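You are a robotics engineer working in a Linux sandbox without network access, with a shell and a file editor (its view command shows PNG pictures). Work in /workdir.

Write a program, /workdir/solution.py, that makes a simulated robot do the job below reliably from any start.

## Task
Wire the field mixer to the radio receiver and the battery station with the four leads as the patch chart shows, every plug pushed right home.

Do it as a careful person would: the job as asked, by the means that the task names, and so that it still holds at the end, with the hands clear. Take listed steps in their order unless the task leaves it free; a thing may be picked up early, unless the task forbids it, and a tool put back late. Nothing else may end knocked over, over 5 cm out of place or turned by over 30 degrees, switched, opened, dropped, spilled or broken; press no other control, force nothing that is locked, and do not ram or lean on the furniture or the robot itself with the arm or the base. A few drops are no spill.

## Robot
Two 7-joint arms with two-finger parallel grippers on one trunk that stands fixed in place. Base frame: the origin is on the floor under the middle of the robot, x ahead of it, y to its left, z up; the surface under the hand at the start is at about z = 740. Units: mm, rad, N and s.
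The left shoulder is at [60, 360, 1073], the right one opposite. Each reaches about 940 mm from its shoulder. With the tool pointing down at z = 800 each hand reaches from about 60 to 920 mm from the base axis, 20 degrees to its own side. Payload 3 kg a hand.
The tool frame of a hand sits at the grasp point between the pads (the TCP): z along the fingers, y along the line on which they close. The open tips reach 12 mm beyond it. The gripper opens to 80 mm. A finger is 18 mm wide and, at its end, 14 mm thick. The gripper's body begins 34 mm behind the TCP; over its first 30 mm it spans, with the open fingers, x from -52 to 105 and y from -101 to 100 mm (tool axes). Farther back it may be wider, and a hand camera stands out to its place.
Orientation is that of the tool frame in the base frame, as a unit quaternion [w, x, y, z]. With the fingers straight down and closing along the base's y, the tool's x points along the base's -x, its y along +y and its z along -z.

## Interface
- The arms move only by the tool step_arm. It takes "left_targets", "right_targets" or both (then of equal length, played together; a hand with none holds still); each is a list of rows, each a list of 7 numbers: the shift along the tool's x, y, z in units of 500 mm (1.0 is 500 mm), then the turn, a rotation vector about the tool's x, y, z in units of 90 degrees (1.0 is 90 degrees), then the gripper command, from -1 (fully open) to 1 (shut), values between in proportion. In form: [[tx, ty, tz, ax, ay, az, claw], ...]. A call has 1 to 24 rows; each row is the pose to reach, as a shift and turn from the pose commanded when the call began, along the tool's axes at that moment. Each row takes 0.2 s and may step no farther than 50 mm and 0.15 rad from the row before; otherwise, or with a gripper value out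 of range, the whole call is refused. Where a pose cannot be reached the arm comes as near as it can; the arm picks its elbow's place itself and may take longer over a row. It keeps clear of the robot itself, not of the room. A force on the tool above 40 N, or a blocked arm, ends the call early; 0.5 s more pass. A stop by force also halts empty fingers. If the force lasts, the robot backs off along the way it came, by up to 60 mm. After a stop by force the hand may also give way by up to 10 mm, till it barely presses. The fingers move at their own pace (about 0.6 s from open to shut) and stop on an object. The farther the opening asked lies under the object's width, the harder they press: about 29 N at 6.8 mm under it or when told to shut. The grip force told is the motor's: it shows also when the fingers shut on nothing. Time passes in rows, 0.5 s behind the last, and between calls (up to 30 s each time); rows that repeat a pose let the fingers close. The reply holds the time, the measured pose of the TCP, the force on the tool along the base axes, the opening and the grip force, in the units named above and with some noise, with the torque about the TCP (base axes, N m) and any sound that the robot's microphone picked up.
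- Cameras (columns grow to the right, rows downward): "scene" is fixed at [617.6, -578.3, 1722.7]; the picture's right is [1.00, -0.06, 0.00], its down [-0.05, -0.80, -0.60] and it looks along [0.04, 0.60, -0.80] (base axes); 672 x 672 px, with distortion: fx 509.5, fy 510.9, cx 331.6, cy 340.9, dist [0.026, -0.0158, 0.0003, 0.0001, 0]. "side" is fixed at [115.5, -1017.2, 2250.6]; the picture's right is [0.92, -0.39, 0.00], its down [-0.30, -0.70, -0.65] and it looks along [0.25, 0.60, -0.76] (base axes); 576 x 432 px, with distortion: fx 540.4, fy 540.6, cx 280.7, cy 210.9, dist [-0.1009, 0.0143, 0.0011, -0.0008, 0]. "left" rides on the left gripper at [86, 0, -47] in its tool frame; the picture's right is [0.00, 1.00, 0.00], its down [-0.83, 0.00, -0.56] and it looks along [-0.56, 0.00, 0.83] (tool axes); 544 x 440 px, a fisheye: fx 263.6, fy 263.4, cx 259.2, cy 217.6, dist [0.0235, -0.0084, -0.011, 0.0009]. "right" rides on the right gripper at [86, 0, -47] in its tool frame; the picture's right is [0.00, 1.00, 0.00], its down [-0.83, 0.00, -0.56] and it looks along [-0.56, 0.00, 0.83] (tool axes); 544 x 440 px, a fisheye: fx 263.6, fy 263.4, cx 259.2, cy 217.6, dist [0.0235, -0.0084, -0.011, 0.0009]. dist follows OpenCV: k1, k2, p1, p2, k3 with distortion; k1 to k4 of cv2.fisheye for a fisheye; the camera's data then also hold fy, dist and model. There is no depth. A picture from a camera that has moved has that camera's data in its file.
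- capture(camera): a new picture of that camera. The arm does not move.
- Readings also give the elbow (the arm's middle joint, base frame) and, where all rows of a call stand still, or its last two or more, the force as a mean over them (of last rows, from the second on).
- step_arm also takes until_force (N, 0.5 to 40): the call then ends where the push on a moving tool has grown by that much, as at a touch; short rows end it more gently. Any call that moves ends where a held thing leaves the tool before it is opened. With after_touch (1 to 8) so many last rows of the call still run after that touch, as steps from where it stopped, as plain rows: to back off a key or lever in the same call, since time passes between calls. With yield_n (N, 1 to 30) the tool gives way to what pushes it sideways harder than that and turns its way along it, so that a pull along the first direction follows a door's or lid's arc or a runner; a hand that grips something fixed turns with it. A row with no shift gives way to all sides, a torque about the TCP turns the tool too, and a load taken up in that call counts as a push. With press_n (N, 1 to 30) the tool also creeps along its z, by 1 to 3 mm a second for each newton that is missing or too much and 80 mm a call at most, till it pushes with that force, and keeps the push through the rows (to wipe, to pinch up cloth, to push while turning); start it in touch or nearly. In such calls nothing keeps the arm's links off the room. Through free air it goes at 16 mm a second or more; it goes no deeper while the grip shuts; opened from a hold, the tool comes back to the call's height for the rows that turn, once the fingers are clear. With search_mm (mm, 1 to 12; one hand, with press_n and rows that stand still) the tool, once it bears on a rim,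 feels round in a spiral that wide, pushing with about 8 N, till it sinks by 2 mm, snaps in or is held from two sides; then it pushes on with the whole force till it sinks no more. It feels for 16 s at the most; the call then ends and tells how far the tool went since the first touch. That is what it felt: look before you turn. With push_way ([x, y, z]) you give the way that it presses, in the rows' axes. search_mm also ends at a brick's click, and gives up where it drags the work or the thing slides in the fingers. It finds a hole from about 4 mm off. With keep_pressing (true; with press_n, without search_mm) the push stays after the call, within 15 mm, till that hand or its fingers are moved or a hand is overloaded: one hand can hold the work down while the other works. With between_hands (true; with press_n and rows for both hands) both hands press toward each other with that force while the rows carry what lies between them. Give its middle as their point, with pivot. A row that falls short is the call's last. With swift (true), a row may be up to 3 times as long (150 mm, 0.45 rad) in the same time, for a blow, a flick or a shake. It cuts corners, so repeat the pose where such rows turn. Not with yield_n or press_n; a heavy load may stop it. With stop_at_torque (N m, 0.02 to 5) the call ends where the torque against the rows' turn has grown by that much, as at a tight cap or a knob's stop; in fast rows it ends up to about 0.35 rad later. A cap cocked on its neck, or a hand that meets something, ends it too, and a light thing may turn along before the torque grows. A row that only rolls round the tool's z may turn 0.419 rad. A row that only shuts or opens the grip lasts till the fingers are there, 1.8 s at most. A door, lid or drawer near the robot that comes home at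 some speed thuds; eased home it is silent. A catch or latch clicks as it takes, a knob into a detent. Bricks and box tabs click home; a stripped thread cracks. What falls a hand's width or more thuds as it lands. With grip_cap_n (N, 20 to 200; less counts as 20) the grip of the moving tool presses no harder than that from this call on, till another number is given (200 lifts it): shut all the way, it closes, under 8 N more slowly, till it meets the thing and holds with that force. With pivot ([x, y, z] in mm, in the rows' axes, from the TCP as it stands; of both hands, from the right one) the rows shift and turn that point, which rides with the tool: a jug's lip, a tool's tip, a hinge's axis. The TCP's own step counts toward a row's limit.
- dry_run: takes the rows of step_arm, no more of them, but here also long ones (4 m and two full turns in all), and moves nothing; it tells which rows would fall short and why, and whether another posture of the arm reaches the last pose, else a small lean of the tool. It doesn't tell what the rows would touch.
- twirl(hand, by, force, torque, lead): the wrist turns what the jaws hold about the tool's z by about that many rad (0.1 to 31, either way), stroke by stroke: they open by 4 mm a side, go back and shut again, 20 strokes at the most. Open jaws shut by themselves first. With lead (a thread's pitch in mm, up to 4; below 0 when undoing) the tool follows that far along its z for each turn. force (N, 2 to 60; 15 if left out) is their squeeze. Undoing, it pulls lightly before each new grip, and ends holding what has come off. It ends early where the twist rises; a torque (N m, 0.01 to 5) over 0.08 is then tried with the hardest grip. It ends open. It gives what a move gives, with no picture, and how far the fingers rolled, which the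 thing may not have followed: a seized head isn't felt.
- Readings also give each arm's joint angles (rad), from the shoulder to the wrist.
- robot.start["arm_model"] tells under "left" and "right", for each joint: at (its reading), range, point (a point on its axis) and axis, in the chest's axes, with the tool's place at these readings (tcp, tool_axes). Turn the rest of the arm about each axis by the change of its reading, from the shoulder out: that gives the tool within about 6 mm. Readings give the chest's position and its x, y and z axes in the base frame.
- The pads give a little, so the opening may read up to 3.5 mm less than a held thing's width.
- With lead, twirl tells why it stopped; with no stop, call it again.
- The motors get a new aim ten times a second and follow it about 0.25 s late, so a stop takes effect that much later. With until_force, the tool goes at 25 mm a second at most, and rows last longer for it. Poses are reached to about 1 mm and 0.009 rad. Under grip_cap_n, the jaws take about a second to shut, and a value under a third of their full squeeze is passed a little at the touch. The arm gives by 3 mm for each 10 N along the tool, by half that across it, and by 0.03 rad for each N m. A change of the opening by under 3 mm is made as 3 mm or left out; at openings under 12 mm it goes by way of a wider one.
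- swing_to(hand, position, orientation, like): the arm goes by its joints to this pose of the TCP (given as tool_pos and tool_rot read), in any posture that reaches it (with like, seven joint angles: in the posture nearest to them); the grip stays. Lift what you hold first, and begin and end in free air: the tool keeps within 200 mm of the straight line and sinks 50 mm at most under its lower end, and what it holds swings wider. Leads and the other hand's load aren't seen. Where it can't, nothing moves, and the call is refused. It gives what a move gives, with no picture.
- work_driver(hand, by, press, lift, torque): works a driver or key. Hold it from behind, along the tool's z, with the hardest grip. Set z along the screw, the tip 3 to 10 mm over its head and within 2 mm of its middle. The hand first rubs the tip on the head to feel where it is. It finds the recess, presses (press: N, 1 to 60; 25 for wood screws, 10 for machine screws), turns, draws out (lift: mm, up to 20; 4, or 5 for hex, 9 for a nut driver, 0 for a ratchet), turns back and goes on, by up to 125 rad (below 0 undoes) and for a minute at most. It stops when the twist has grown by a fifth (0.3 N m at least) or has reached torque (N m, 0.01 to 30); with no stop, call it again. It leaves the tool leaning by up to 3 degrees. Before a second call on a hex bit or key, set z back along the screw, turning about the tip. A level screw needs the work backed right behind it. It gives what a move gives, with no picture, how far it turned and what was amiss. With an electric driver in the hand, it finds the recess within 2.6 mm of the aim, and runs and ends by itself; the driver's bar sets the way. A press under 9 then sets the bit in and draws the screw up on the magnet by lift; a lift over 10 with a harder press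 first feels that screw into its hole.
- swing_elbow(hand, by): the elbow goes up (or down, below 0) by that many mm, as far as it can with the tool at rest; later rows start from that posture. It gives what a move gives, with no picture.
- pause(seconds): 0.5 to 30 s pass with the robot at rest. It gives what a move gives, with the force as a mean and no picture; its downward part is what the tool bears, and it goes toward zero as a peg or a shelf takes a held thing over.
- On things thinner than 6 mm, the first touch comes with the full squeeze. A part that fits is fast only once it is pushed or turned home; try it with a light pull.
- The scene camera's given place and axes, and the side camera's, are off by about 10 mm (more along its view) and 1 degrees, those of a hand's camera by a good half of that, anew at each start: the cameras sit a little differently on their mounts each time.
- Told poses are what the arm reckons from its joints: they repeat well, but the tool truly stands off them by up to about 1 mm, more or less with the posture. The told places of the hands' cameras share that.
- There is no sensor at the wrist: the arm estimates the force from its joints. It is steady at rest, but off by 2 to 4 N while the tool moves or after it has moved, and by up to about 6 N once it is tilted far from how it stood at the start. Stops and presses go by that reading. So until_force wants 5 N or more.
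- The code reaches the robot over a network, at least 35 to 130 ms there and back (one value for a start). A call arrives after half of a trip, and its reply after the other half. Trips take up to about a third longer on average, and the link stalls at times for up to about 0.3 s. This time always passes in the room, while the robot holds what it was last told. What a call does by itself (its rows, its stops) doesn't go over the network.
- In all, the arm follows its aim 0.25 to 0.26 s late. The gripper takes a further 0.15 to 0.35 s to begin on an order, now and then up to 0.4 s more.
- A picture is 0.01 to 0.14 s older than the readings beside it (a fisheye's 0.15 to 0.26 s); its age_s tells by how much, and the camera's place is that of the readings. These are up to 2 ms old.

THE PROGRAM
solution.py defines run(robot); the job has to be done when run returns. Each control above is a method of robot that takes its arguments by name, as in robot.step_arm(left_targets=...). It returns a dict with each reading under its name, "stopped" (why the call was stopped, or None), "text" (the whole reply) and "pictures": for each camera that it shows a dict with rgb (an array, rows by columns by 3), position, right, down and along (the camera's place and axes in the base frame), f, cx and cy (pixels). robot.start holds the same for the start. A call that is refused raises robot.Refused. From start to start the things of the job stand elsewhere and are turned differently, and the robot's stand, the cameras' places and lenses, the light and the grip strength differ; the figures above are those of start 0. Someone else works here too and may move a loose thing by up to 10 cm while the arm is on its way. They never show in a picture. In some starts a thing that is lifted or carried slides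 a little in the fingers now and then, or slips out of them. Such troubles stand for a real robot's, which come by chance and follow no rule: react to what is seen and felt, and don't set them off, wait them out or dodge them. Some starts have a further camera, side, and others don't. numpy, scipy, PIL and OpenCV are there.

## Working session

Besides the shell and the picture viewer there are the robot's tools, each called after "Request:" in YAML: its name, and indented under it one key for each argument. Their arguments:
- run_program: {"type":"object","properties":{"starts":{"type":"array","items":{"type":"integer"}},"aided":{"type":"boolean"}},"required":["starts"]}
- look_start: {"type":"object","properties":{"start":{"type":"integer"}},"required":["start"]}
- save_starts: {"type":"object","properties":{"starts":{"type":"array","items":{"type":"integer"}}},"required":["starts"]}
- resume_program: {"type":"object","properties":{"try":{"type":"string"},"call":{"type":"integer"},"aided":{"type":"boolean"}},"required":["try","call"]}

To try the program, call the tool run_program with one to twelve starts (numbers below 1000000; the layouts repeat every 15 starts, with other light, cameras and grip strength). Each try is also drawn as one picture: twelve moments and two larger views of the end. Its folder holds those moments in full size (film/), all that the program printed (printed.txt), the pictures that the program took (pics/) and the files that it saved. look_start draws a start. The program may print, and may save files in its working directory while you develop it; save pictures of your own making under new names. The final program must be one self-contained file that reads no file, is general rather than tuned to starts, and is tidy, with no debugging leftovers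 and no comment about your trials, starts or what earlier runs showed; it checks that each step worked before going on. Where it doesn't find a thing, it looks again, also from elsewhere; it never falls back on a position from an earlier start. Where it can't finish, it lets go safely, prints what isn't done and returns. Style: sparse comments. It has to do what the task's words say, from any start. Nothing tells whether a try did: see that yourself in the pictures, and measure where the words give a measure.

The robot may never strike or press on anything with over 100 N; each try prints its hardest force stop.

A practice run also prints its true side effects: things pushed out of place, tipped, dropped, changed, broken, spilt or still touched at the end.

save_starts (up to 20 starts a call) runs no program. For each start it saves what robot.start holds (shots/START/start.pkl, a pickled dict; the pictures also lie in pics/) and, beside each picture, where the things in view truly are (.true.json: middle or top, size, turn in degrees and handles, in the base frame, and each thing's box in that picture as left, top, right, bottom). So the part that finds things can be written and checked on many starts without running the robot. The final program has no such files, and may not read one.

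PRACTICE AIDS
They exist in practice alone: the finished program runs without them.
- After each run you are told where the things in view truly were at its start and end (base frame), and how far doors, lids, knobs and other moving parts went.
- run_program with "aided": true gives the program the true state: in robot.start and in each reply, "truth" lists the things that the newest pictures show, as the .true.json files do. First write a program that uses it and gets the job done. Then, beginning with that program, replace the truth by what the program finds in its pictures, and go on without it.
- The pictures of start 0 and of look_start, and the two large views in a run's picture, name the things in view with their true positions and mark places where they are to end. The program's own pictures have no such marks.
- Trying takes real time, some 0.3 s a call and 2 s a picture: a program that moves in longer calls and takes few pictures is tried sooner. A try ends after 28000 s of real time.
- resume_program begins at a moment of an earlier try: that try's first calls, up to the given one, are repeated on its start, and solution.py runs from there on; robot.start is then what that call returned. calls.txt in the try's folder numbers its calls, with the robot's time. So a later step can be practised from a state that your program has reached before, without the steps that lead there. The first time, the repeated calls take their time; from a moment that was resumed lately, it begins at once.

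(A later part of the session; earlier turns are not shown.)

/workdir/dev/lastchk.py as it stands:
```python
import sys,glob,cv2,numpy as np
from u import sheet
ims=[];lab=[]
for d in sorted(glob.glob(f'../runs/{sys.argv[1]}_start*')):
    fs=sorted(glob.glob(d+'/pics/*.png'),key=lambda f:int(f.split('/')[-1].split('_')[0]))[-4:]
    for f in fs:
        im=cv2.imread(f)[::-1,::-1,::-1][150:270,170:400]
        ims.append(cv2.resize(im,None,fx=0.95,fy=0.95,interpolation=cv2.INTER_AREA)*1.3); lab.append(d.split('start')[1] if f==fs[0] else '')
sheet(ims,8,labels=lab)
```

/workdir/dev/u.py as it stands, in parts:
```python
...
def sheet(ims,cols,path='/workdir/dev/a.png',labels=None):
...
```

View /workdir/dev/a.png

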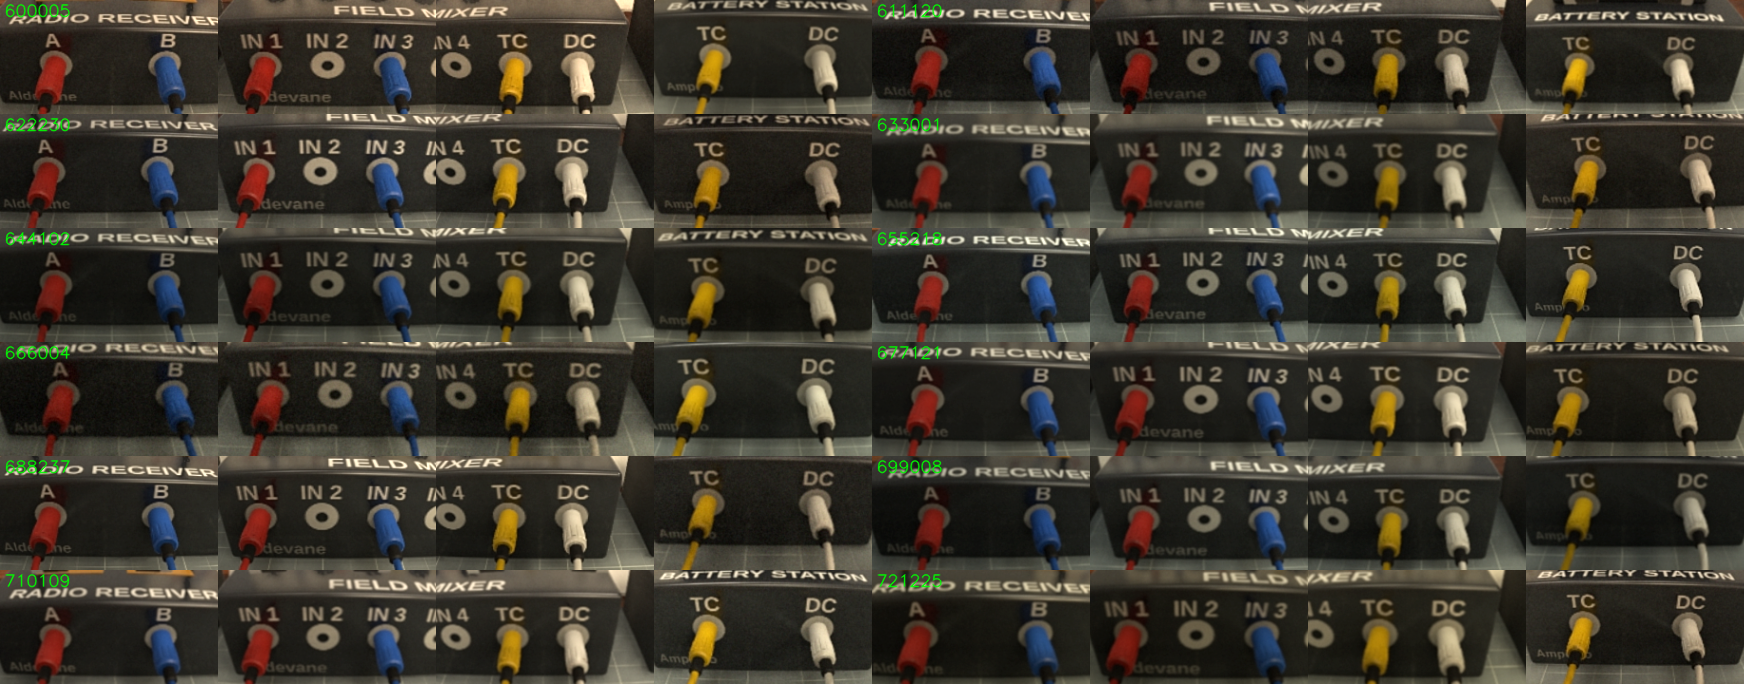

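View /workdir/runs/055_start666004/film.png

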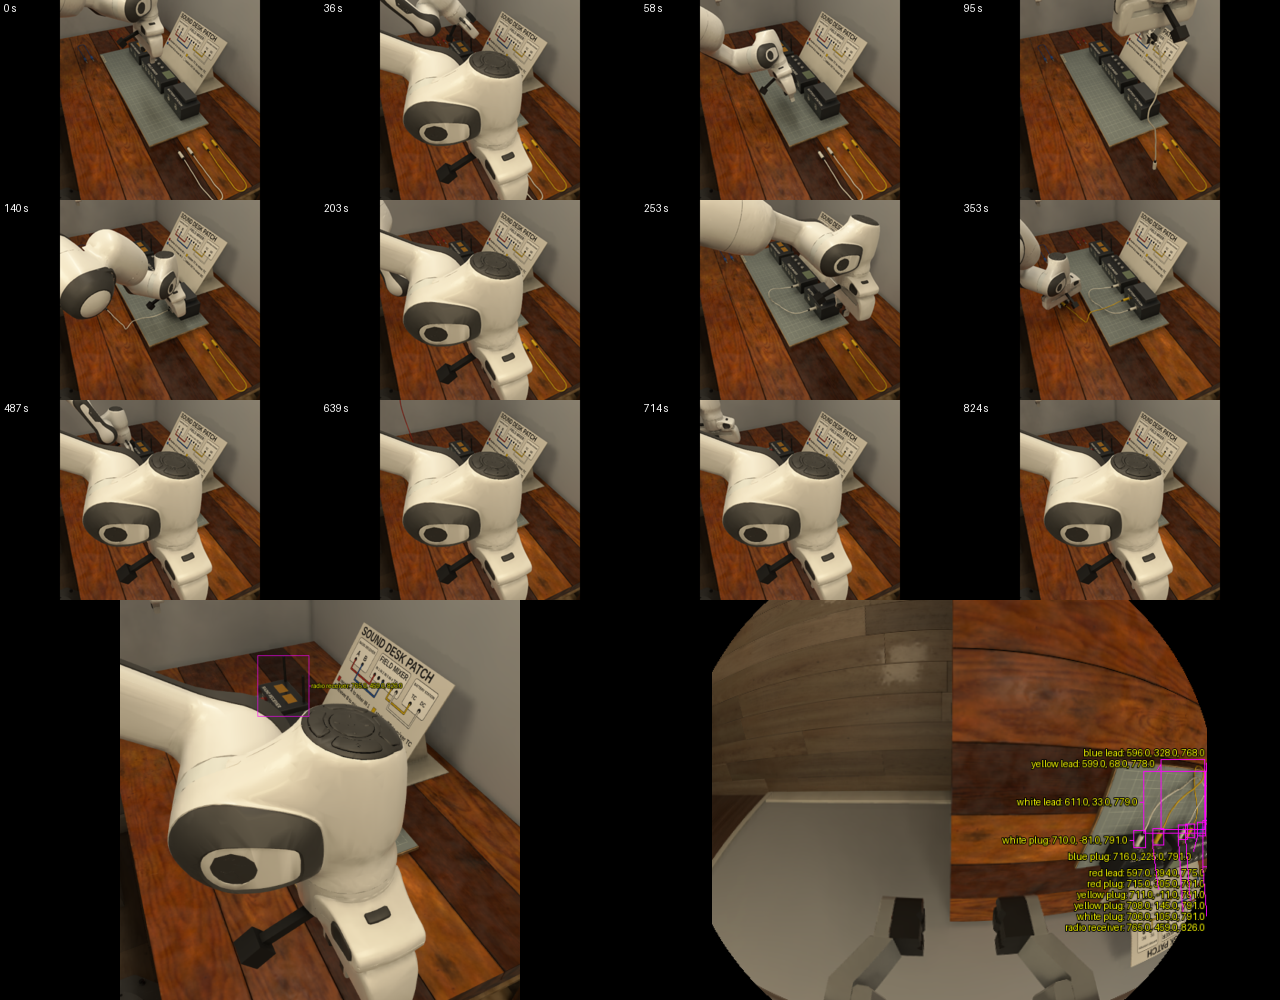

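Request:
run_program:
  starts: [750011,765012,780013,795014,810001,825003,840004,855009,870011,885012,900013,915014]

```text
start 750011: the program ran to its end; ended at 849 s after 471 calls; force stops 0; side effects: none; picture: runs/056_start750011/film.png
truly, at the start (base frame, mm): red lead middle [694.0, 873.0, 743.0]; red plug middle [701.0, 740.0, 747.0], turned 11.0 degrees; red plug middle [742.0, 749.0, 747.0], turned 11.0 degrees; blue lead middle [423.0, 761.0, 743.0]; blue plug middle [416.0, 628.0, 747.0], turned 4.0 degrees; blue plug middle [457.0, 632.0, 747.0], turned 4.0 degrees; yellow lead middle [813.0, -392.0, 743.0]; yellow plug middle [785.0, -270.0, 746.0], turned -175.0 degrees; yellow plug middle [826.0, -268.0, 746.0], turned -175.0 degrees; white lead middle [725.0, -397.0, 743.0]; white plug middle [652.0, -299.0, 746.0], turned -153.0 degrees; white plug middle [690.0, -280.0, 746.0], turned -153.0 degrees; battery station middle [747.0, -23.0, 797.0], turned -90.0 degrees; radio receiver middle [746.0, 482.0, 826.0], turned -90.0 degrees; field mixer middle [746.0, 227.0, 793.0], turned -90.0 degrees; work board middle [661.0, 227.0, 745.0], turned -90.0 degrees
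truly, at the end (base frame, mm): red lead middle [579.0, 419.0, 776.0]; red plug middle [695.0, 521.0, 791.0], turned 92.0 degrees; red plug middle [695.0, 327.0, 791.0], turned 90.0 degrees; blue lead middle [578.0, 352.0, 768.0]; blue plug middle [695.0, 247.0, 791.0], turned -108.0 degrees; blue plug middle [696.0, 451.0, 791.0], turned 95.0 degrees; yellow lead middle [585.0, 115.0, 782.0]; yellow plug middle [687.0, 12.0, 791.0], turned -78.0 degrees; yellow plug middle [687.0, 167.0, 791.0], turned 90.0 degrees; white lead middle [585.0, 36.0, 777.0]; white plug middle [685.0, -58.0, 791.0], turned 70.0 degrees; white plug middle [685.0, 126.0, 791.0], turned 91.0 degrees; radio receiver middle [750.0, 482.0, 826.0], turned -90.0 degrees

start 765012: the program ran to its end; ended at 850 s after 481 calls; force stops 0; side effects: none; picture: runs/056_start765012/film.png
truly, at the start (base frame, mm): red lead middle [686.0, 911.0, 743.0]; red plug middle [712.0, 781.0, 747.0], turned 18.0 degrees; red plug middle [751.0, 795.0, 747.0], turned 19.0 degrees; blue lead middle [520.0, 888.0, 743.0]; blue plug middle [506.0, 756.0, 747.0], turned 2.0 degrees; blue plug middle [548.0, 758.0, 747.0], turned 2.0 degrees; yellow lead middle [710.0, -303.0, 744.0]; yellow plug middle [763.0, -177.0, 746.0], turned 150.0 degrees; yellow plug middle [804.0, -233.0, 746.0], turned 172.0 degrees; white lead middle [696.0, -296.0, 745.0]; white plug middle [665.0, -178.0, 746.0], turned -173.0 degrees; white plug middle [702.0, -174.0, 746.0], turned -134.0 degrees; battery station middle [726.0, 39.0, 797.0], turned -91.0 degrees; work board middle [646.0, 291.0, 745.0], turned -91.0 degrees; field mixer middle [731.0, 289.0, 793.0], turned -91.0 degrees
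truly, at the end (base frame, mm): red lead middle [569.0, 488.0, 779.0]; red plug middle [688.0, 586.0, 791.0], turned 92.0 degrees; red plug middle [683.0, 391.0, 791.0], turned 89.0 degrees; blue lead middle [571.0, 412.0, 770.0]; blue plug middle [687.0, 516.0, 791.0], turned 95.0 degrees; blue plug middle [681.0, 311.0, 791.0], turned 88.0 degrees; yellow lead middle [564.0, 156.0, 776.0]; yellow plug middle [668.0, 76.0, 791.0], turned 85.0 degrees; yellow plug middle [671.0, 231.0, 791.0], turned 89.0 degrees; white lead middle [563.0, 105.0, 777.0]; white plug middle [664.0, 7.0, 791.0], turned 86.0 degrees; white plug middle [667.0, 191.0, 791.0], turned 89.0 degrees; radio receiver middle [742.0, 545.0, 826.0], turned -91.0 degrees

start 780013: the program ran to its end; ended at 812 s after 467 calls; force stops 0; side effects: none; picture: runs/056_start780013/film.png
truly, at the start (base frame, mm): red lead middle [697.0, 894.0, 743.0]; red plug middle [705.0, 761.0, 747.0], turned 11.0 degrees; red plug middle [746.0, 770.0, 747.0], turned 11.0 degrees; blue lead middle [505.0, 904.0, 743.0]; blue plug middle [548.0, 778.0, 747.0], turned 26.0 degrees; blue plug middle [585.0, 798.0, 747.0], turned 27.0 degrees; yellow lead middle [798.0, -332.0, 743.0]; yellow plug middle [782.0, -208.0, 746.0], turned 179.0 degrees; yellow plug middle [824.0, -210.0, 746.0], turned 179.0 degrees; white lead middle [702.0, -361.0, 743.0]; white plug middle [686.0, -239.0, 746.0], turned 178.0 degrees; white plug middle [728.0, -241.0, 746.0], turned 178.0 degrees; battery station middle [770.0, 26.0, 797.0], turned -88.0 degrees; radio receiver middle [749.0, 531.0, 826.0], turned -88.0 degrees; work board middle [675.0, 273.0, 745.0], turned -88.0 degrees;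 field mixer middle [760.0, 276.0, 793.0], turned -88.0 degrees
truly, at the end (base frame, mm): red lead middle [584.0, 463.0, 780.0]; red plug middle [697.0, 569.0, 791.0], turned 96.0 degrees; red plug middle [704.0, 373.0, 791.0], turned 93.0 degrees; blue lead middle [591.0, 388.0, 770.0]; blue plug middle [699.0, 500.0, 791.0], turned 132.0 degrees; blue plug middle [707.0, 293.0, 791.0], turned 92.0 degrees; yellow lead middle [600.0, 134.0, 776.0]; yellow plug middle [709.0, 59.0, 791.0], turned 90.0 degrees; yellow plug middle [703.0, 213.0, 791.0], turned 93.0 degrees; white lead middle [607.0, 100.0, 779.0]; white plug middle [709.0, -11.0, 791.0], turned 70.0 degrees; white plug middle [703.0, 173.0, 791.0], turned 92.0 degrees; radio receiver middle [752.0, 531.0, 826.0], turned -88.0 degrees

start 795014: the program ran to its end; ended at 844 s after 475 calls; force stops 0; side effects: none; picture: runs/056_start795014/film.png
truly, at the start (base frame, mm): red lead middle [717.0, 829.0, 743.0]; red plug middle [699.0, 697.0, 747.0], turned 0.0 degrees; red plug middle [741.0, 699.0, 747.0], turned 0.0 degrees; blue lead middle [455.0, 866.0, 743.0]; blue plug middle [420.0, 738.0, 747.0], turned -8.0 degrees; blue plug middle [462.0, 733.0, 747.0], turned -8.0 degrees; yellow lead middle [847.0, -331.0, 743.0]; yellow plug middle [813.0, -211.0, 746.0], turned -173.0 degrees; yellow plug middle [855.0, -207.0, 746.0], turned -173.0 degrees; white lead middle [730.0, -357.0, 743.0]; white plug middle [727.0, -234.0, 746.0], turned 172.0 degrees; white plug middle [769.0, -240.0, 746.0], turned 172.0 degrees; battery station middle [731.0, -7.0, 797.0], turned -90.0 degrees; radio receiver middle [734.0, 498.0, 826.0], turned -90.0 degrees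; field mixer middle [733.0, 243.0, 793.0], turned -90.0 degrees; work board middle [648.0, 243.0, 745.0], turned -90.0 degrees
truly, at the end (base frame, mm): red lead middle [567.0, 440.0, 779.0]; red plug middle [685.0, 540.0, 791.0], turned 96.0 degrees; red plug middle [682.0, 343.0, 791.0], turned 89.0 degrees; blue lead middle [570.0, 363.0, 770.0]; blue plug middle [683.0, 470.0, 791.0], turned 95.0 degrees; blue plug middle [681.0, 263.0, 791.0], turned 89.0 degrees; yellow lead middle [561.0, 109.0, 778.0]; yellow plug middle [672.0, 28.0, 791.0], turned 88.0 degrees; yellow plug middle [673.0, 183.0, 791.0], turned 90.0 degrees; white lead middle [572.0, 73.0, 778.0]; white plug middle [670.0, -42.0, 791.0], turned -80.0 degrees; white plug middle [671.0, 143.0, 791.0], turned 89.0 degrees; radio receiver middle [738.0, 499.0, 826.0], turned -92.0 degrees

start 810001: the program ran to its end; ended at 862 s after 490 calls; force stops 0; side effects: none; picture: runs/056_start810001/film.png
truly, at the start (base frame, mm): red lead middle [669.0, 849.0, 743.0]; red plug middle [667.0, 717.0, 747.0], turned 4.0 degrees; red plug middle [708.0, 722.0, 747.0], turned 8.0 degrees; blue lead middle [572.0, 807.0, 743.0]; blue plug middle [581.0, 667.0, 747.0], turned 4.0 degrees; blue plug middle [628.0, 695.0, 747.0], turned 7.0 degrees; yellow lead middle [882.0, -381.0, 743.0]; yellow plug middle [896.0, -257.0, 746.0], turned 165.0 degrees; yellow plug middle [936.0, -268.0, 746.0], turned 165.0 degrees; white lead middle [790.0, -412.0, 743.0]; white plug middle [724.0, -308.0, 746.0], turned -157.0 degrees; white plug middle [763.0, -292.0, 746.0], turned -157.0 degrees; battery station middle [776.0, -46.0, 797.0], turned -93.0 degrees; radio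 receiver middle [801.0, 459.0, 826.0], turned -93.0 degrees; work board middle [703.0, 208.0, 745.0], turned -93.0 degrees
truly, at the end (base frame, mm): red lead middle [630.0, 406.0, 781.0]; red plug middle [753.0, 501.0, 791.0], turned 93.0 degrees; red plug middle [742.0, 306.0, 791.0], turned 87.0 degrees; blue lead middle [631.0, 330.0, 770.0]; blue plug middle [749.0, 431.0, 791.0], turned 92.0 degrees; blue plug middle [738.0, 226.0, 791.0], turned 87.0 degrees; yellow lead middle [617.0, 74.0, 776.0]; yellow plug middle [718.0, -8.0, 791.0], turned 81.0 degrees; yellow plug middle [726.0, 146.0, 791.0], turned 87.0 degrees; white lead middle [616.0, 23.0, 777.0]; white plug middle [712.0, -77.0, 791.0], turned 74.0 degrees; white plug middle [722.0, 106.0, 791.0], turned 88.0 degrees

start 825003: the program ran to its end; ended at 802 s after 453 calls; force stops 0; side effects: none; picture: runs/056_start825003/film.png
truly, at the start (base frame, mm): red lead middle [637.0, 915.0, 743.0]; red plug middle [624.0, 783.0, 747.0], turned 2.0 degrees; red plug middle [666.0, 786.0, 747.0], turned 2.0 degrees; blue lead middle [489.0, 828.0, 743.0]; blue plug middle [428.0, 710.0, 747.0], turned -20.0 degrees; blue plug middle [468.0, 697.0, 747.0], turned -20.0 degrees; yellow lead middle [786.0, -275.0, 745.0]; yellow plug middle [836.0, -161.0, 746.0], turned 146.0 degrees; yellow plug middle [870.0, -185.0, 746.0], turned 147.0 degrees; white lead middle [776.0, -301.0, 744.0]; white plug middle [690.0, -211.0, 746.0], turned -147.0 degrees; white plug middle [728.0, -189.0, 746.0], turned -55.0 degrees; battery station middle [754.0, 33.0, 797.0], turned -91.0 degrees; work board middle [673.0, 284.0, 745.0], turned -91.0 degrees; field mixer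 middle [758.0, 283.0, 793.0], turned -91.0 degrees; radio receiver middle [762.0, 538.0, 826.0], turned -91.0 degrees
truly, at the end (base frame, mm): red lead middle [593.0, 480.0, 781.0]; red plug middle [712.0, 579.0, 791.0], turned 92.0 degrees; red plug middle [708.0, 384.0, 791.0], turned 89.0 degrees; blue lead middle [596.0, 405.0, 770.0]; blue plug middle [711.0, 509.0, 791.0], turned 94.0 degrees; blue plug middle [707.0, 304.0, 791.0], turned 88.0 degrees; yellow lead middle [589.0, 149.0, 778.0]; yellow plug middle [695.0, 68.0, 791.0], turned 88.0 degrees; yellow plug middle [698.0, 224.0, 791.0], turned 89.0 degrees; white lead middle [587.0, 97.0, 776.0]; white plug middle [692.0, -2.0, 791.0], turned 82.0 degrees; white plug middle [694.0, 184.0, 791.0], turned 90.0 degrees; radio receiver middle [765.0, 538.0, 826.0], turned -91.0 degrees

start 840004: the program ran to its end; ended at 849 s after 459 calls; force stops 0; side effects: none; picture: runs/056_start840004/film.png
truly, at the start (base frame, mm): red lead middle [701.0, 829.0, 743.0]; red plug middle [688.0, 697.0, 747.0], turned 2.0 degrees; red plug middle [730.0, 700.0, 747.0], turned 2.0 degrees; blue lead middle [448.0, 704.0, 743.0]; blue plug middle [436.0, 571.0, 747.0], turned 2.0 degrees; blue plug middle [478.0, 574.0, 747.0], turned 2.0 degrees; yellow lead middle [772.0, -414.0, 743.0]; yellow plug middle [751.0, -291.0, 746.0], turned -179.0 degrees; yellow plug middle [793.0, -291.0, 746.0], turned -179.0 degrees; white lead middle [668.0, -407.0, 743.0]; white plug middle [642.0, -287.0, 746.0], turned -177.0 degrees; white plug middle [684.0, -285.0, 746.0], turned -177.0 degrees; radio receiver middle [762.0, 460.0, 826.0], turned -89.0 degrees; work board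 middle [682.0, 203.0, 745.0], turned -89.0 degrees; battery station middle [771.0, -45.0, 797.0], turned -89.0 degrees; field mixer middle [767.0, 205.0, 793.0], turned -89.0 degrees
truly, at the end (base frame, mm): red lead middle [598.0, 394.0, 775.0]; red plug middle [711.0, 499.0, 791.0], turned 94.0 degrees; red plug middle [717.0, 305.0, 791.0], turned 90.0 degrees; blue lead middle [596.0, 329.0, 768.0]; blue plug middle [716.0, 225.0, 791.0], turned -93.0 degrees; blue plug middle [712.0, 429.0, 791.0], turned 104.0 degrees; yellow lead middle [618.0, 81.0, 779.0]; yellow plug middle [711.0, -12.0, 791.0], turned -83.0 degrees; yellow plug middle [708.0, 145.0, 791.0], turned 90.0 degrees; white lead middle [613.0, 43.0, 779.0]; white plug middle [710.0, -81.0, 791.0], turned 40.0 degrees; white plug middle [706.0, 106.0, 791.0], turned 87.0 degrees; radio receiver middle [765.0, 459.0, 826.0], turned -89.0 degrees

start 855009: the program ran to its end; ended at 788 s after 449 calls; force stops 0; side effects: none; picture: runs/056_start855009/film.png
truly, at the start (base frame, mm): red lead middle [663.0, 826.0, 743.0]; red plug middle [706.0, 700.0, 747.0], turned 26.0 degrees; red plug middle [743.0, 720.0, 747.0], turned 26.0 degrees; blue lead middle [525.0, 723.0, 743.0]; blue plug middle [498.0, 593.0, 747.0], turned -4.0 degrees; blue plug middle [540.0, 591.0, 747.0], turned -4.0 degrees; yellow lead middle [829.0, -405.0, 743.0]; yellow plug middle [841.0, -280.0, 746.0], turned 166.0 degrees; yellow plug middle [882.0, -291.0, 746.0], turned 166.0 degrees; white lead middle [759.0, -357.0, 743.0]; white plug middle [759.0, -234.0, 746.0], turned 171.0 degrees; white plug middle [801.0, -241.0, 746.0], turned 171.0 degrees; battery station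 middle [822.0, -18.0, 797.0], turned -89.0 degrees; work board middle [733.0, 230.0, 745.0], turned -89.0 degrees; field mixer middle [818.0, 232.0, 793.0], turned -89.0 degrees
truly, at the end (base frame, mm): red lead middle [649.0, 424.0, 776.0]; red plug middle [765.0, 528.0, 791.0], turned 92.0 degrees; red plug middle [765.0, 331.0, 791.0], turned 91.0 degrees; blue lead middle [648.0, 356.0, 769.0]; blue plug middle [766.0, 251.0, 791.0], turned -90.0 degrees; blue plug middle [764.0, 458.0, 791.0], turned 96.0 degrees; yellow lead middle [650.0, 95.0, 778.0]; yellow plug middle [762.0, 16.0, 791.0], turned 88.0 degrees; yellow plug middle [760.0, 171.0, 791.0], turned 91.0 degrees; white lead middle [651.0, 41.0, 772.0]; white plug middle [761.0, -54.0, 791.0], turned 73.0 degrees; white plug middle [758.0, 131.0, 791.0], turned -145.0 degrees

start 870011: the program ran to its end; ended at 968 s after 538 calls; force stops 0; side effects: none; picture: runs/056_start870011/film.png
truly, at the start (base frame, mm): red lead middle [694.0, 873.0, 743.0]; red plug middle [701.0, 740.0, 747.0], turned 11.0 degrees; red plug middle [742.0, 749.0, 747.0], turned 11.0 degrees; blue lead middle [423.0, 761.0, 743.0]; blue plug middle [416.0, 628.0, 747.0], turned 4.0 degrees; blue plug middle [457.0, 632.0, 747.0], turned 4.0 degrees; yellow lead middle [813.0, -392.0, 743.0]; yellow plug middle [785.0, -270.0, 746.0], turned -175.0 degrees; yellow plug middle [826.0, -268.0, 746.0], turned -175.0 degrees; white lead middle [725.0, -397.0, 743.0]; white plug middle [652.0, -299.0, 746.0], turned -153.0 degrees; white plug middle [690.0, -280.0, 746.0], turned -153.0 degrees; battery station middle [747.0, -23.0, 797.0], turned -90.0 degrees
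truly, at the end (base frame, mm): red lead middle [579.0, 420.0, 775.0]; red plug middle [696.0, 522.0, 791.0], turned 98.0 degrees; red plug middle [695.0, 327.0, 791.0], turned 90.0 degrees; blue lead middle [578.0, 353.0, 768.0]; blue plug middle [695.0, 247.0, 791.0], turned -97.0 degrees; blue plug middle [696.0, 452.0, 791.0], turned 105.0 degrees; yellow lead middle [577.0, 92.0, 778.0]; yellow plug middle [688.0, 12.0, 791.0], turned 88.0 degrees; yellow plug middle [687.0, 167.0, 791.0], turned 91.0 degrees; white lead middle [579.0, 38.0, 777.0]; white plug middle [685.0, -58.0, 791.0], turned 81.0 degrees; white plug middle [685.0, 127.0, 791.0], turned 91.0 degrees; radio receiver middle [750.0, 482.0, 826.0], turned -90.0 degrees
Setback: the white plug has slid in the fingers.
Setback: the red plug has slid in the fingers.

start 885012: the program ran to its end; ended at 834 s after 471 calls; force stops 1, the hardest at 40 N; side effects: none; picture: runs/056_start885012/film.png
truly, at the start (base frame, mm): red lead middle [686.0, 911.0, 743.0]; red plug middle [711.0, 781.0, 747.0], turned 18.0 degrees; red plug middle [751.0, 796.0, 747.0], turned 19.0 degrees; blue lead middle [520.0, 888.0, 743.0]; blue plug middle [506.0, 756.0, 747.0], turned 2.0 degrees; blue plug middle [548.0, 759.0, 747.0], turned 2.0 degrees; yellow lead middle [710.0, -302.0, 744.0]; yellow plug middle [763.0, -177.0, 746.0], turned 150.0 degrees; yellow plug middle [804.0, -233.0, 746.0], turned 172.0 degrees; white lead middle [696.0, -296.0, 745.0]; white plug middle [665.0, -177.0, 746.0], turned -173.0 degrees; white plug middle [702.0, -174.0, 746.0], turned -134.0 degrees; battery station middle [726.0, 40.0, 797.0], turned -91.0 degrees; radio receiver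 middle [736.0, 545.0, 826.0], turned -91.0 degrees; work board middle [646.0, 291.0, 745.0], turned -91.0 degrees; field mixer middle [731.0, 290.0, 793.0], turned -91.0 degrees
truly, at the end (base frame, mm): red lead middle [567.0, 487.0, 781.0]; red plug middle [685.0, 586.0, 791.0], turned 93.0 degrees; red plug middle [681.0, 390.0, 791.0], turned 89.0 degrees; blue lead middle [569.0, 411.0, 770.0]; blue plug middle [684.0, 516.0, 791.0], turned 91.0 degrees; blue plug middle [680.0, 310.0, 791.0], turned 88.0 degrees; yellow lead middle [563.0, 154.0, 778.0]; yellow plug middle [671.0, 230.0, 791.0], turned -91.0 degrees; yellow plug middle [668.0, 76.0, 791.0], turned -94.0 degrees; white lead middle [563.0, 104.0, 777.0]; white plug middle [664.0, 6.0, 791.0], turned 84.0 degrees; white plug middle [668.0, 190.0, 791.0], turned 90.0 degrees; radio receiver middle [739.0, 545.0, 826.0], turned -91.0 degrees

start 900013: the program ran to its end; ended at 820 s after 475 calls; force stops 0; side effects: none; picture: runs/056_start900013/film.png
truly, at the start (base frame, mm): red lead middle [697.0, 894.0, 743.0]; red plug middle [705.0, 761.0, 747.0], turned 11.0 degrees; red plug middle [746.0, 770.0, 747.0], turned 11.0 degrees; blue lead middle [505.0, 904.0, 743.0]; blue plug middle [548.0, 778.0, 747.0], turned 26.0 degrees; blue plug middle [585.0, 798.0, 747.0], turned 27.0 degrees; yellow lead middle [798.0, -332.0, 743.0]; yellow plug middle [782.0, -208.0, 746.0], turned 179.0 degrees; yellow plug middle [824.0, -210.0, 746.0], turned 179.0 degrees; white lead middle [702.0, -361.0, 743.0]; white plug middle [686.0, -239.0, 746.0], turned 178.0 degrees; white plug middle [728.0, -241.0, 746.0], turned 178.0 degrees; battery station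 middle [770.0, 26.0, 797.0], turned -88.0 degrees; work board middle [675.0, 273.0, 745.0], turned -88.0 degrees; radio receiver middle [749.0, 531.0, 826.0], turned -88.0 degrees
truly, at the end (base frame, mm): red lead middle [584.0, 464.0, 780.0]; red plug middle [697.0, 570.0, 791.0], turned 99.0 degrees; red plug middle [704.0, 374.0, 791.0], turned 92.0 degrees; blue lead middle [591.0, 388.0, 770.0]; blue plug middle [699.0, 500.0, 791.0], turned 97.0 degrees; blue plug middle [707.0, 294.0, 791.0], turned 92.0 degrees; yellow lead middle [601.0, 132.0, 776.0]; yellow plug middle [710.0, 59.0, 791.0], turned 90.0 degrees; yellow plug middle [703.0, 214.0, 791.0], turned 92.0 degrees; white lead middle [606.0, 80.0, 777.0]; white plug middle [710.0, -10.0, 791.0], turned 84.0 degrees; white plug middle [702.0, 174.0, 791.0], turned 93.0 degrees; radio receiver middle [752.0, 532.0, 826.0], turned -88.0 degrees

start 915014: the program ran to its end; ended at 856 s after 471 calls; force stops 0; side effects: none; picture: runs/056_start915014/film.png
truly, at the start (base frame, mm): red lead middle [717.0, 829.0, 743.0]; red plug middle [699.0, 697.0, 747.0], turned 0.0 degrees; red plug middle [741.0, 698.0, 747.0], turned 0.0 degrees; blue lead middle [456.0, 865.0, 743.0]; blue plug middle [421.0, 737.0, 747.0], turned -8.0 degrees; blue plug middle [462.0, 733.0, 747.0], turned -8.0 degrees; yellow lead middle [846.0, -331.0, 743.0]; yellow plug middle [813.0, -211.0, 746.0], turned -173.0 degrees; yellow plug middle [855.0, -207.0, 746.0], turned -173.0 degrees; white lead middle [730.0, -357.0, 743.0]; white plug middle [727.0, -234.0, 746.0], turned 172.0 degrees; white plug middle [768.0, -240.0, 746.0], turned 172.0 degrees; battery station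 middle [731.0, -7.0, 797.0], turned -90.0 degrees; field mixer middle [733.0, 243.0, 793.0], turned -90.0 degrees; work board middle [648.0, 243.0, 745.0], turned -90.0 degrees; radio receiver middle [734.0, 498.0, 826.0], turned -90.0 degrees
truly, at the end (base frame, mm): red lead middle [566.0, 439.0, 780.0]; red plug middle [684.0, 538.0, 791.0], turned 92.0 degrees; red plug middle [682.0, 343.0, 791.0], turned 89.0 degrees; blue lead middle [570.0, 362.0, 770.0]; blue plug middle [683.0, 468.0, 791.0], turned 98.0 degrees; blue plug middle [681.0, 263.0, 791.0], turned 89.0 degrees; yellow lead middle [566.0, 108.0, 776.0]; yellow plug middle [672.0, 28.0, 791.0], turned 87.0 degrees; yellow plug middle [673.0, 183.0, 791.0], turned 90.0 degrees; white lead middle [572.0, 74.0, 779.0]; white plug middle [669.0, -42.0, 791.0], turned -82.0 degrees; white plug middle [670.0, 144.0, 791.0], turned 89.0 degrees; radio receiver middle [737.0, 498.0, 826.0], turned -90.0 degrees
```

```bash
cd /workdir/dev; cmp final_3.py ../solution.py && echo same; python lastchk.py 056; cp a.png b.png; python - <<'EOF'
import glob,cv2,numpy as np
from u import sheet
ims=[];lab=[]
for d in sorted(glob.glob('../runs/05[56]_start*')):
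    fs=sorted([f for f in glob.glob(d+'/pics/*left.png') if int(f.split('/')[-1].split('_')[0])>0],key=lambda f:int(f.split('/')[-1].split('_')[0]))
    im=cv2.imread(fs[11])[::-1,::-1,::-1]
    ims.append(cv2.resize(im,None,fx=0.55,fy=0.55,interpolation=cv2.INTER_AREA)); lab.append(d.split('start')[1])
sheet(ims,6,labels=lab)
EOF
head -5 ../runs/056_start885012/calls.txt; grep -n -i "stop\|limit" ../runs/056_start885012/calls.txt | head -8
```

```text
same
1 2.3 s swing_to
2 3.1 s step_arm
3 5.8 s swing_to
4 6.9 s step_arm
5 7.0 s capture
```

View /workdir/dev/b.png

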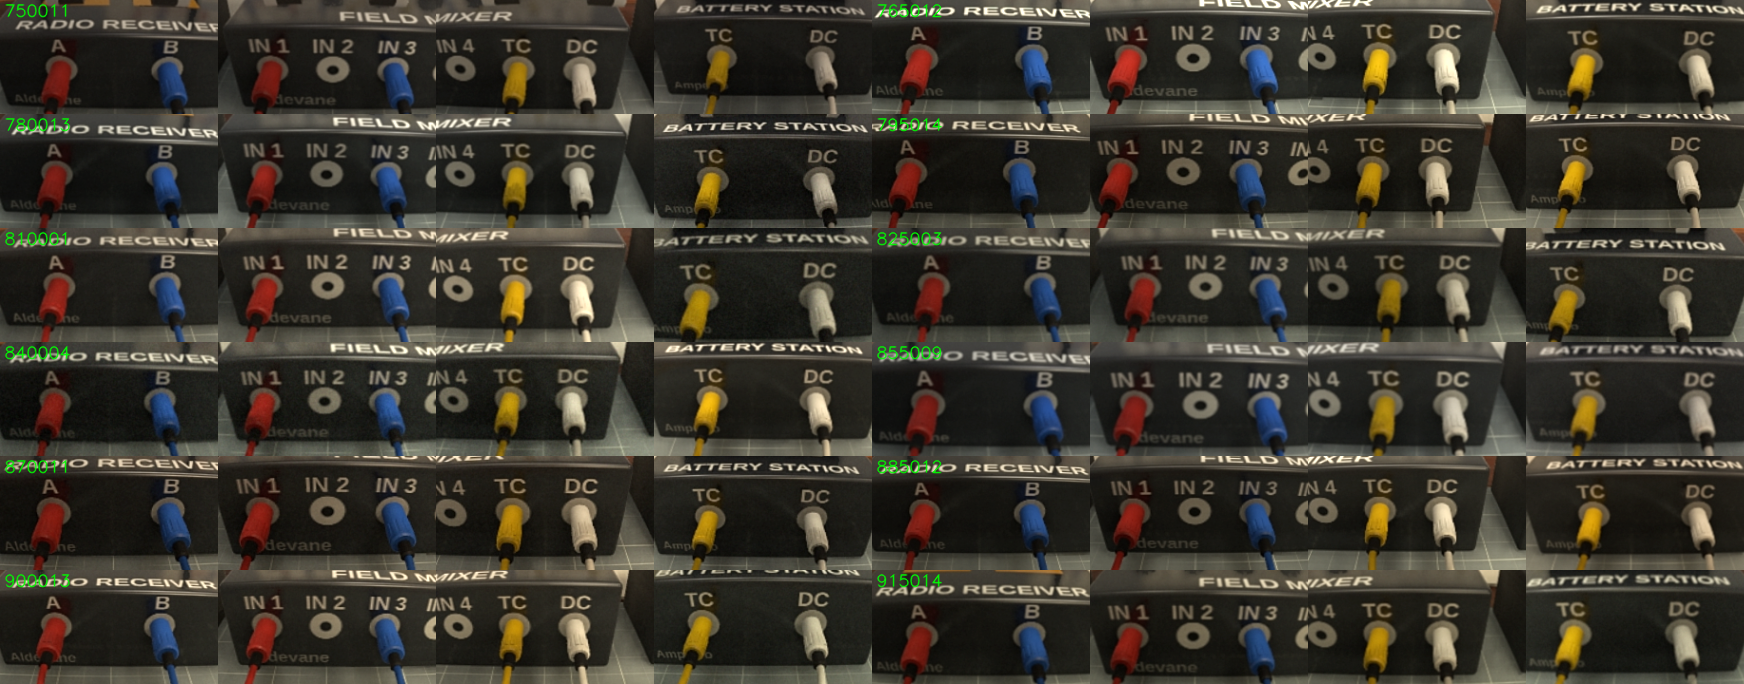

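View /workdir/dev/a.png

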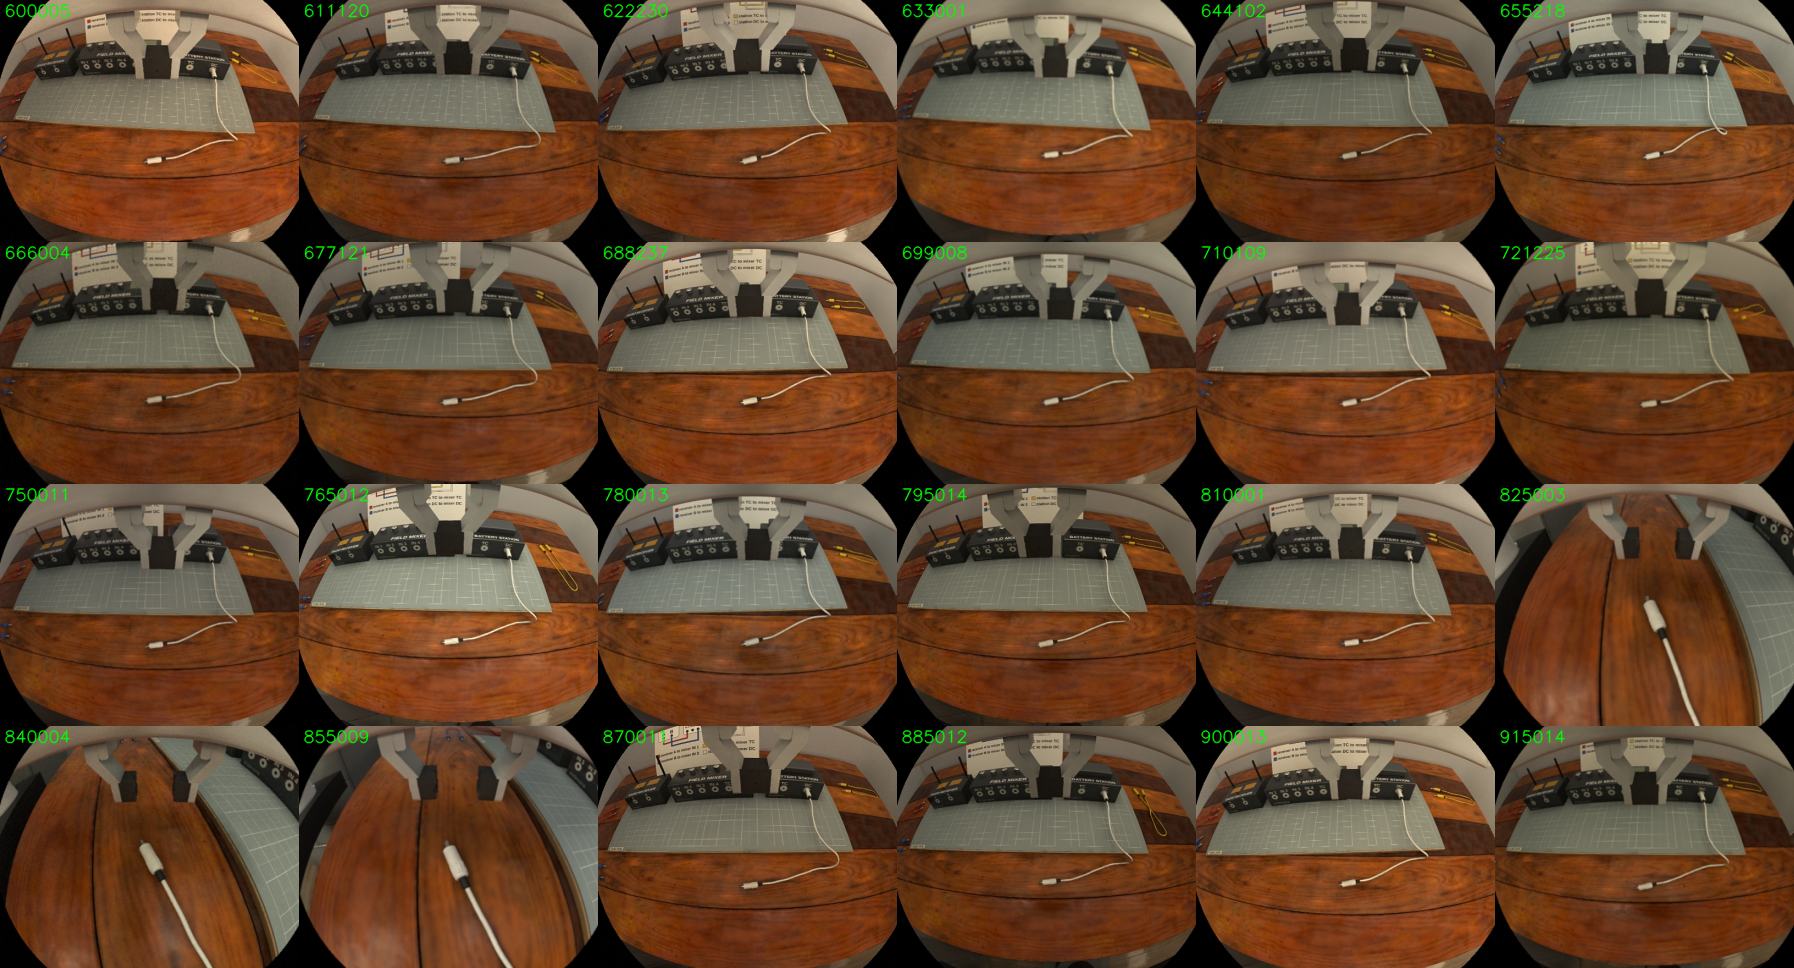

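```bash
cd /workdir/dev; python - <<'EOF'
import glob,cv2,numpy as np
from u import sheet
ims=[];lab=[]
num=lambda f:int(f.split('/')[-1].split('_')[0])
for d in sorted(glob.glob('../runs/05[56]_start*')):
    first=min(num(f) for f in glob.glob(d+'/pics/*right.png') if num(f)>0)
    f=max([f for f in glob.glob(d+'/pics/*left.png') if num(f)<first],key=num)
    im=cv2.imread(f)[::-1,::-1,::-1][90:330,130:430]
    ims.append(im); lab.append(d.split('start')[1])
sheet(ims,6,labels=lab)
EOF
cd ..; rm -rf __pycache__; grep -n "#" solution.py | cut -c1-130; grep -n "^import\|^from" solution.py
```

```text
22:# Sockets from left to right, as on the chart, each with its offset from the middle of the face.
30:# Mixes are weights of red, green and blue that are all high on that colour alone.
40:# Twisting lets a plug slip past its socket's spring under a push (N) too light to shove the device.
887:        # Touching down slowly stills the swinging plug; the arc then tips it over along the table's edge.
6:import collections
7:import itertools
9:import cv2
10:import numpy as np
11:from scipy import ndimage
12:from scipy.optimize import least_squares
13:from scipy.spatial.transform import Rotation
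```

View /workdir/dev/a.png

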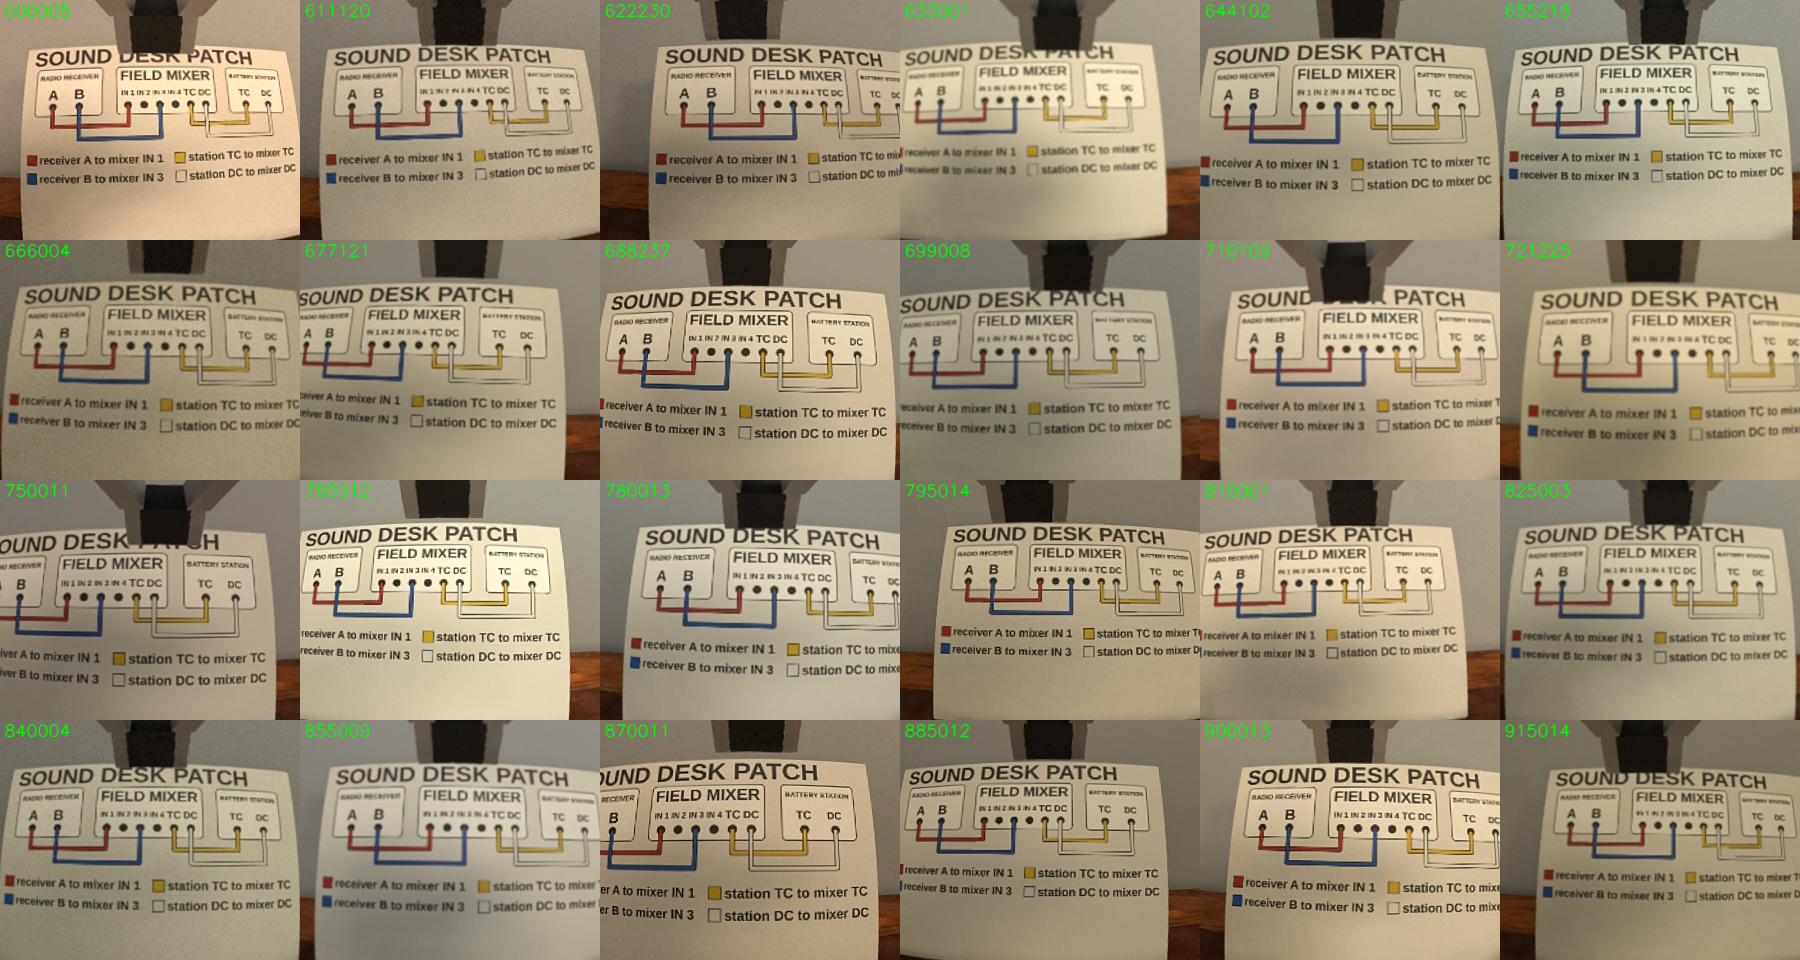

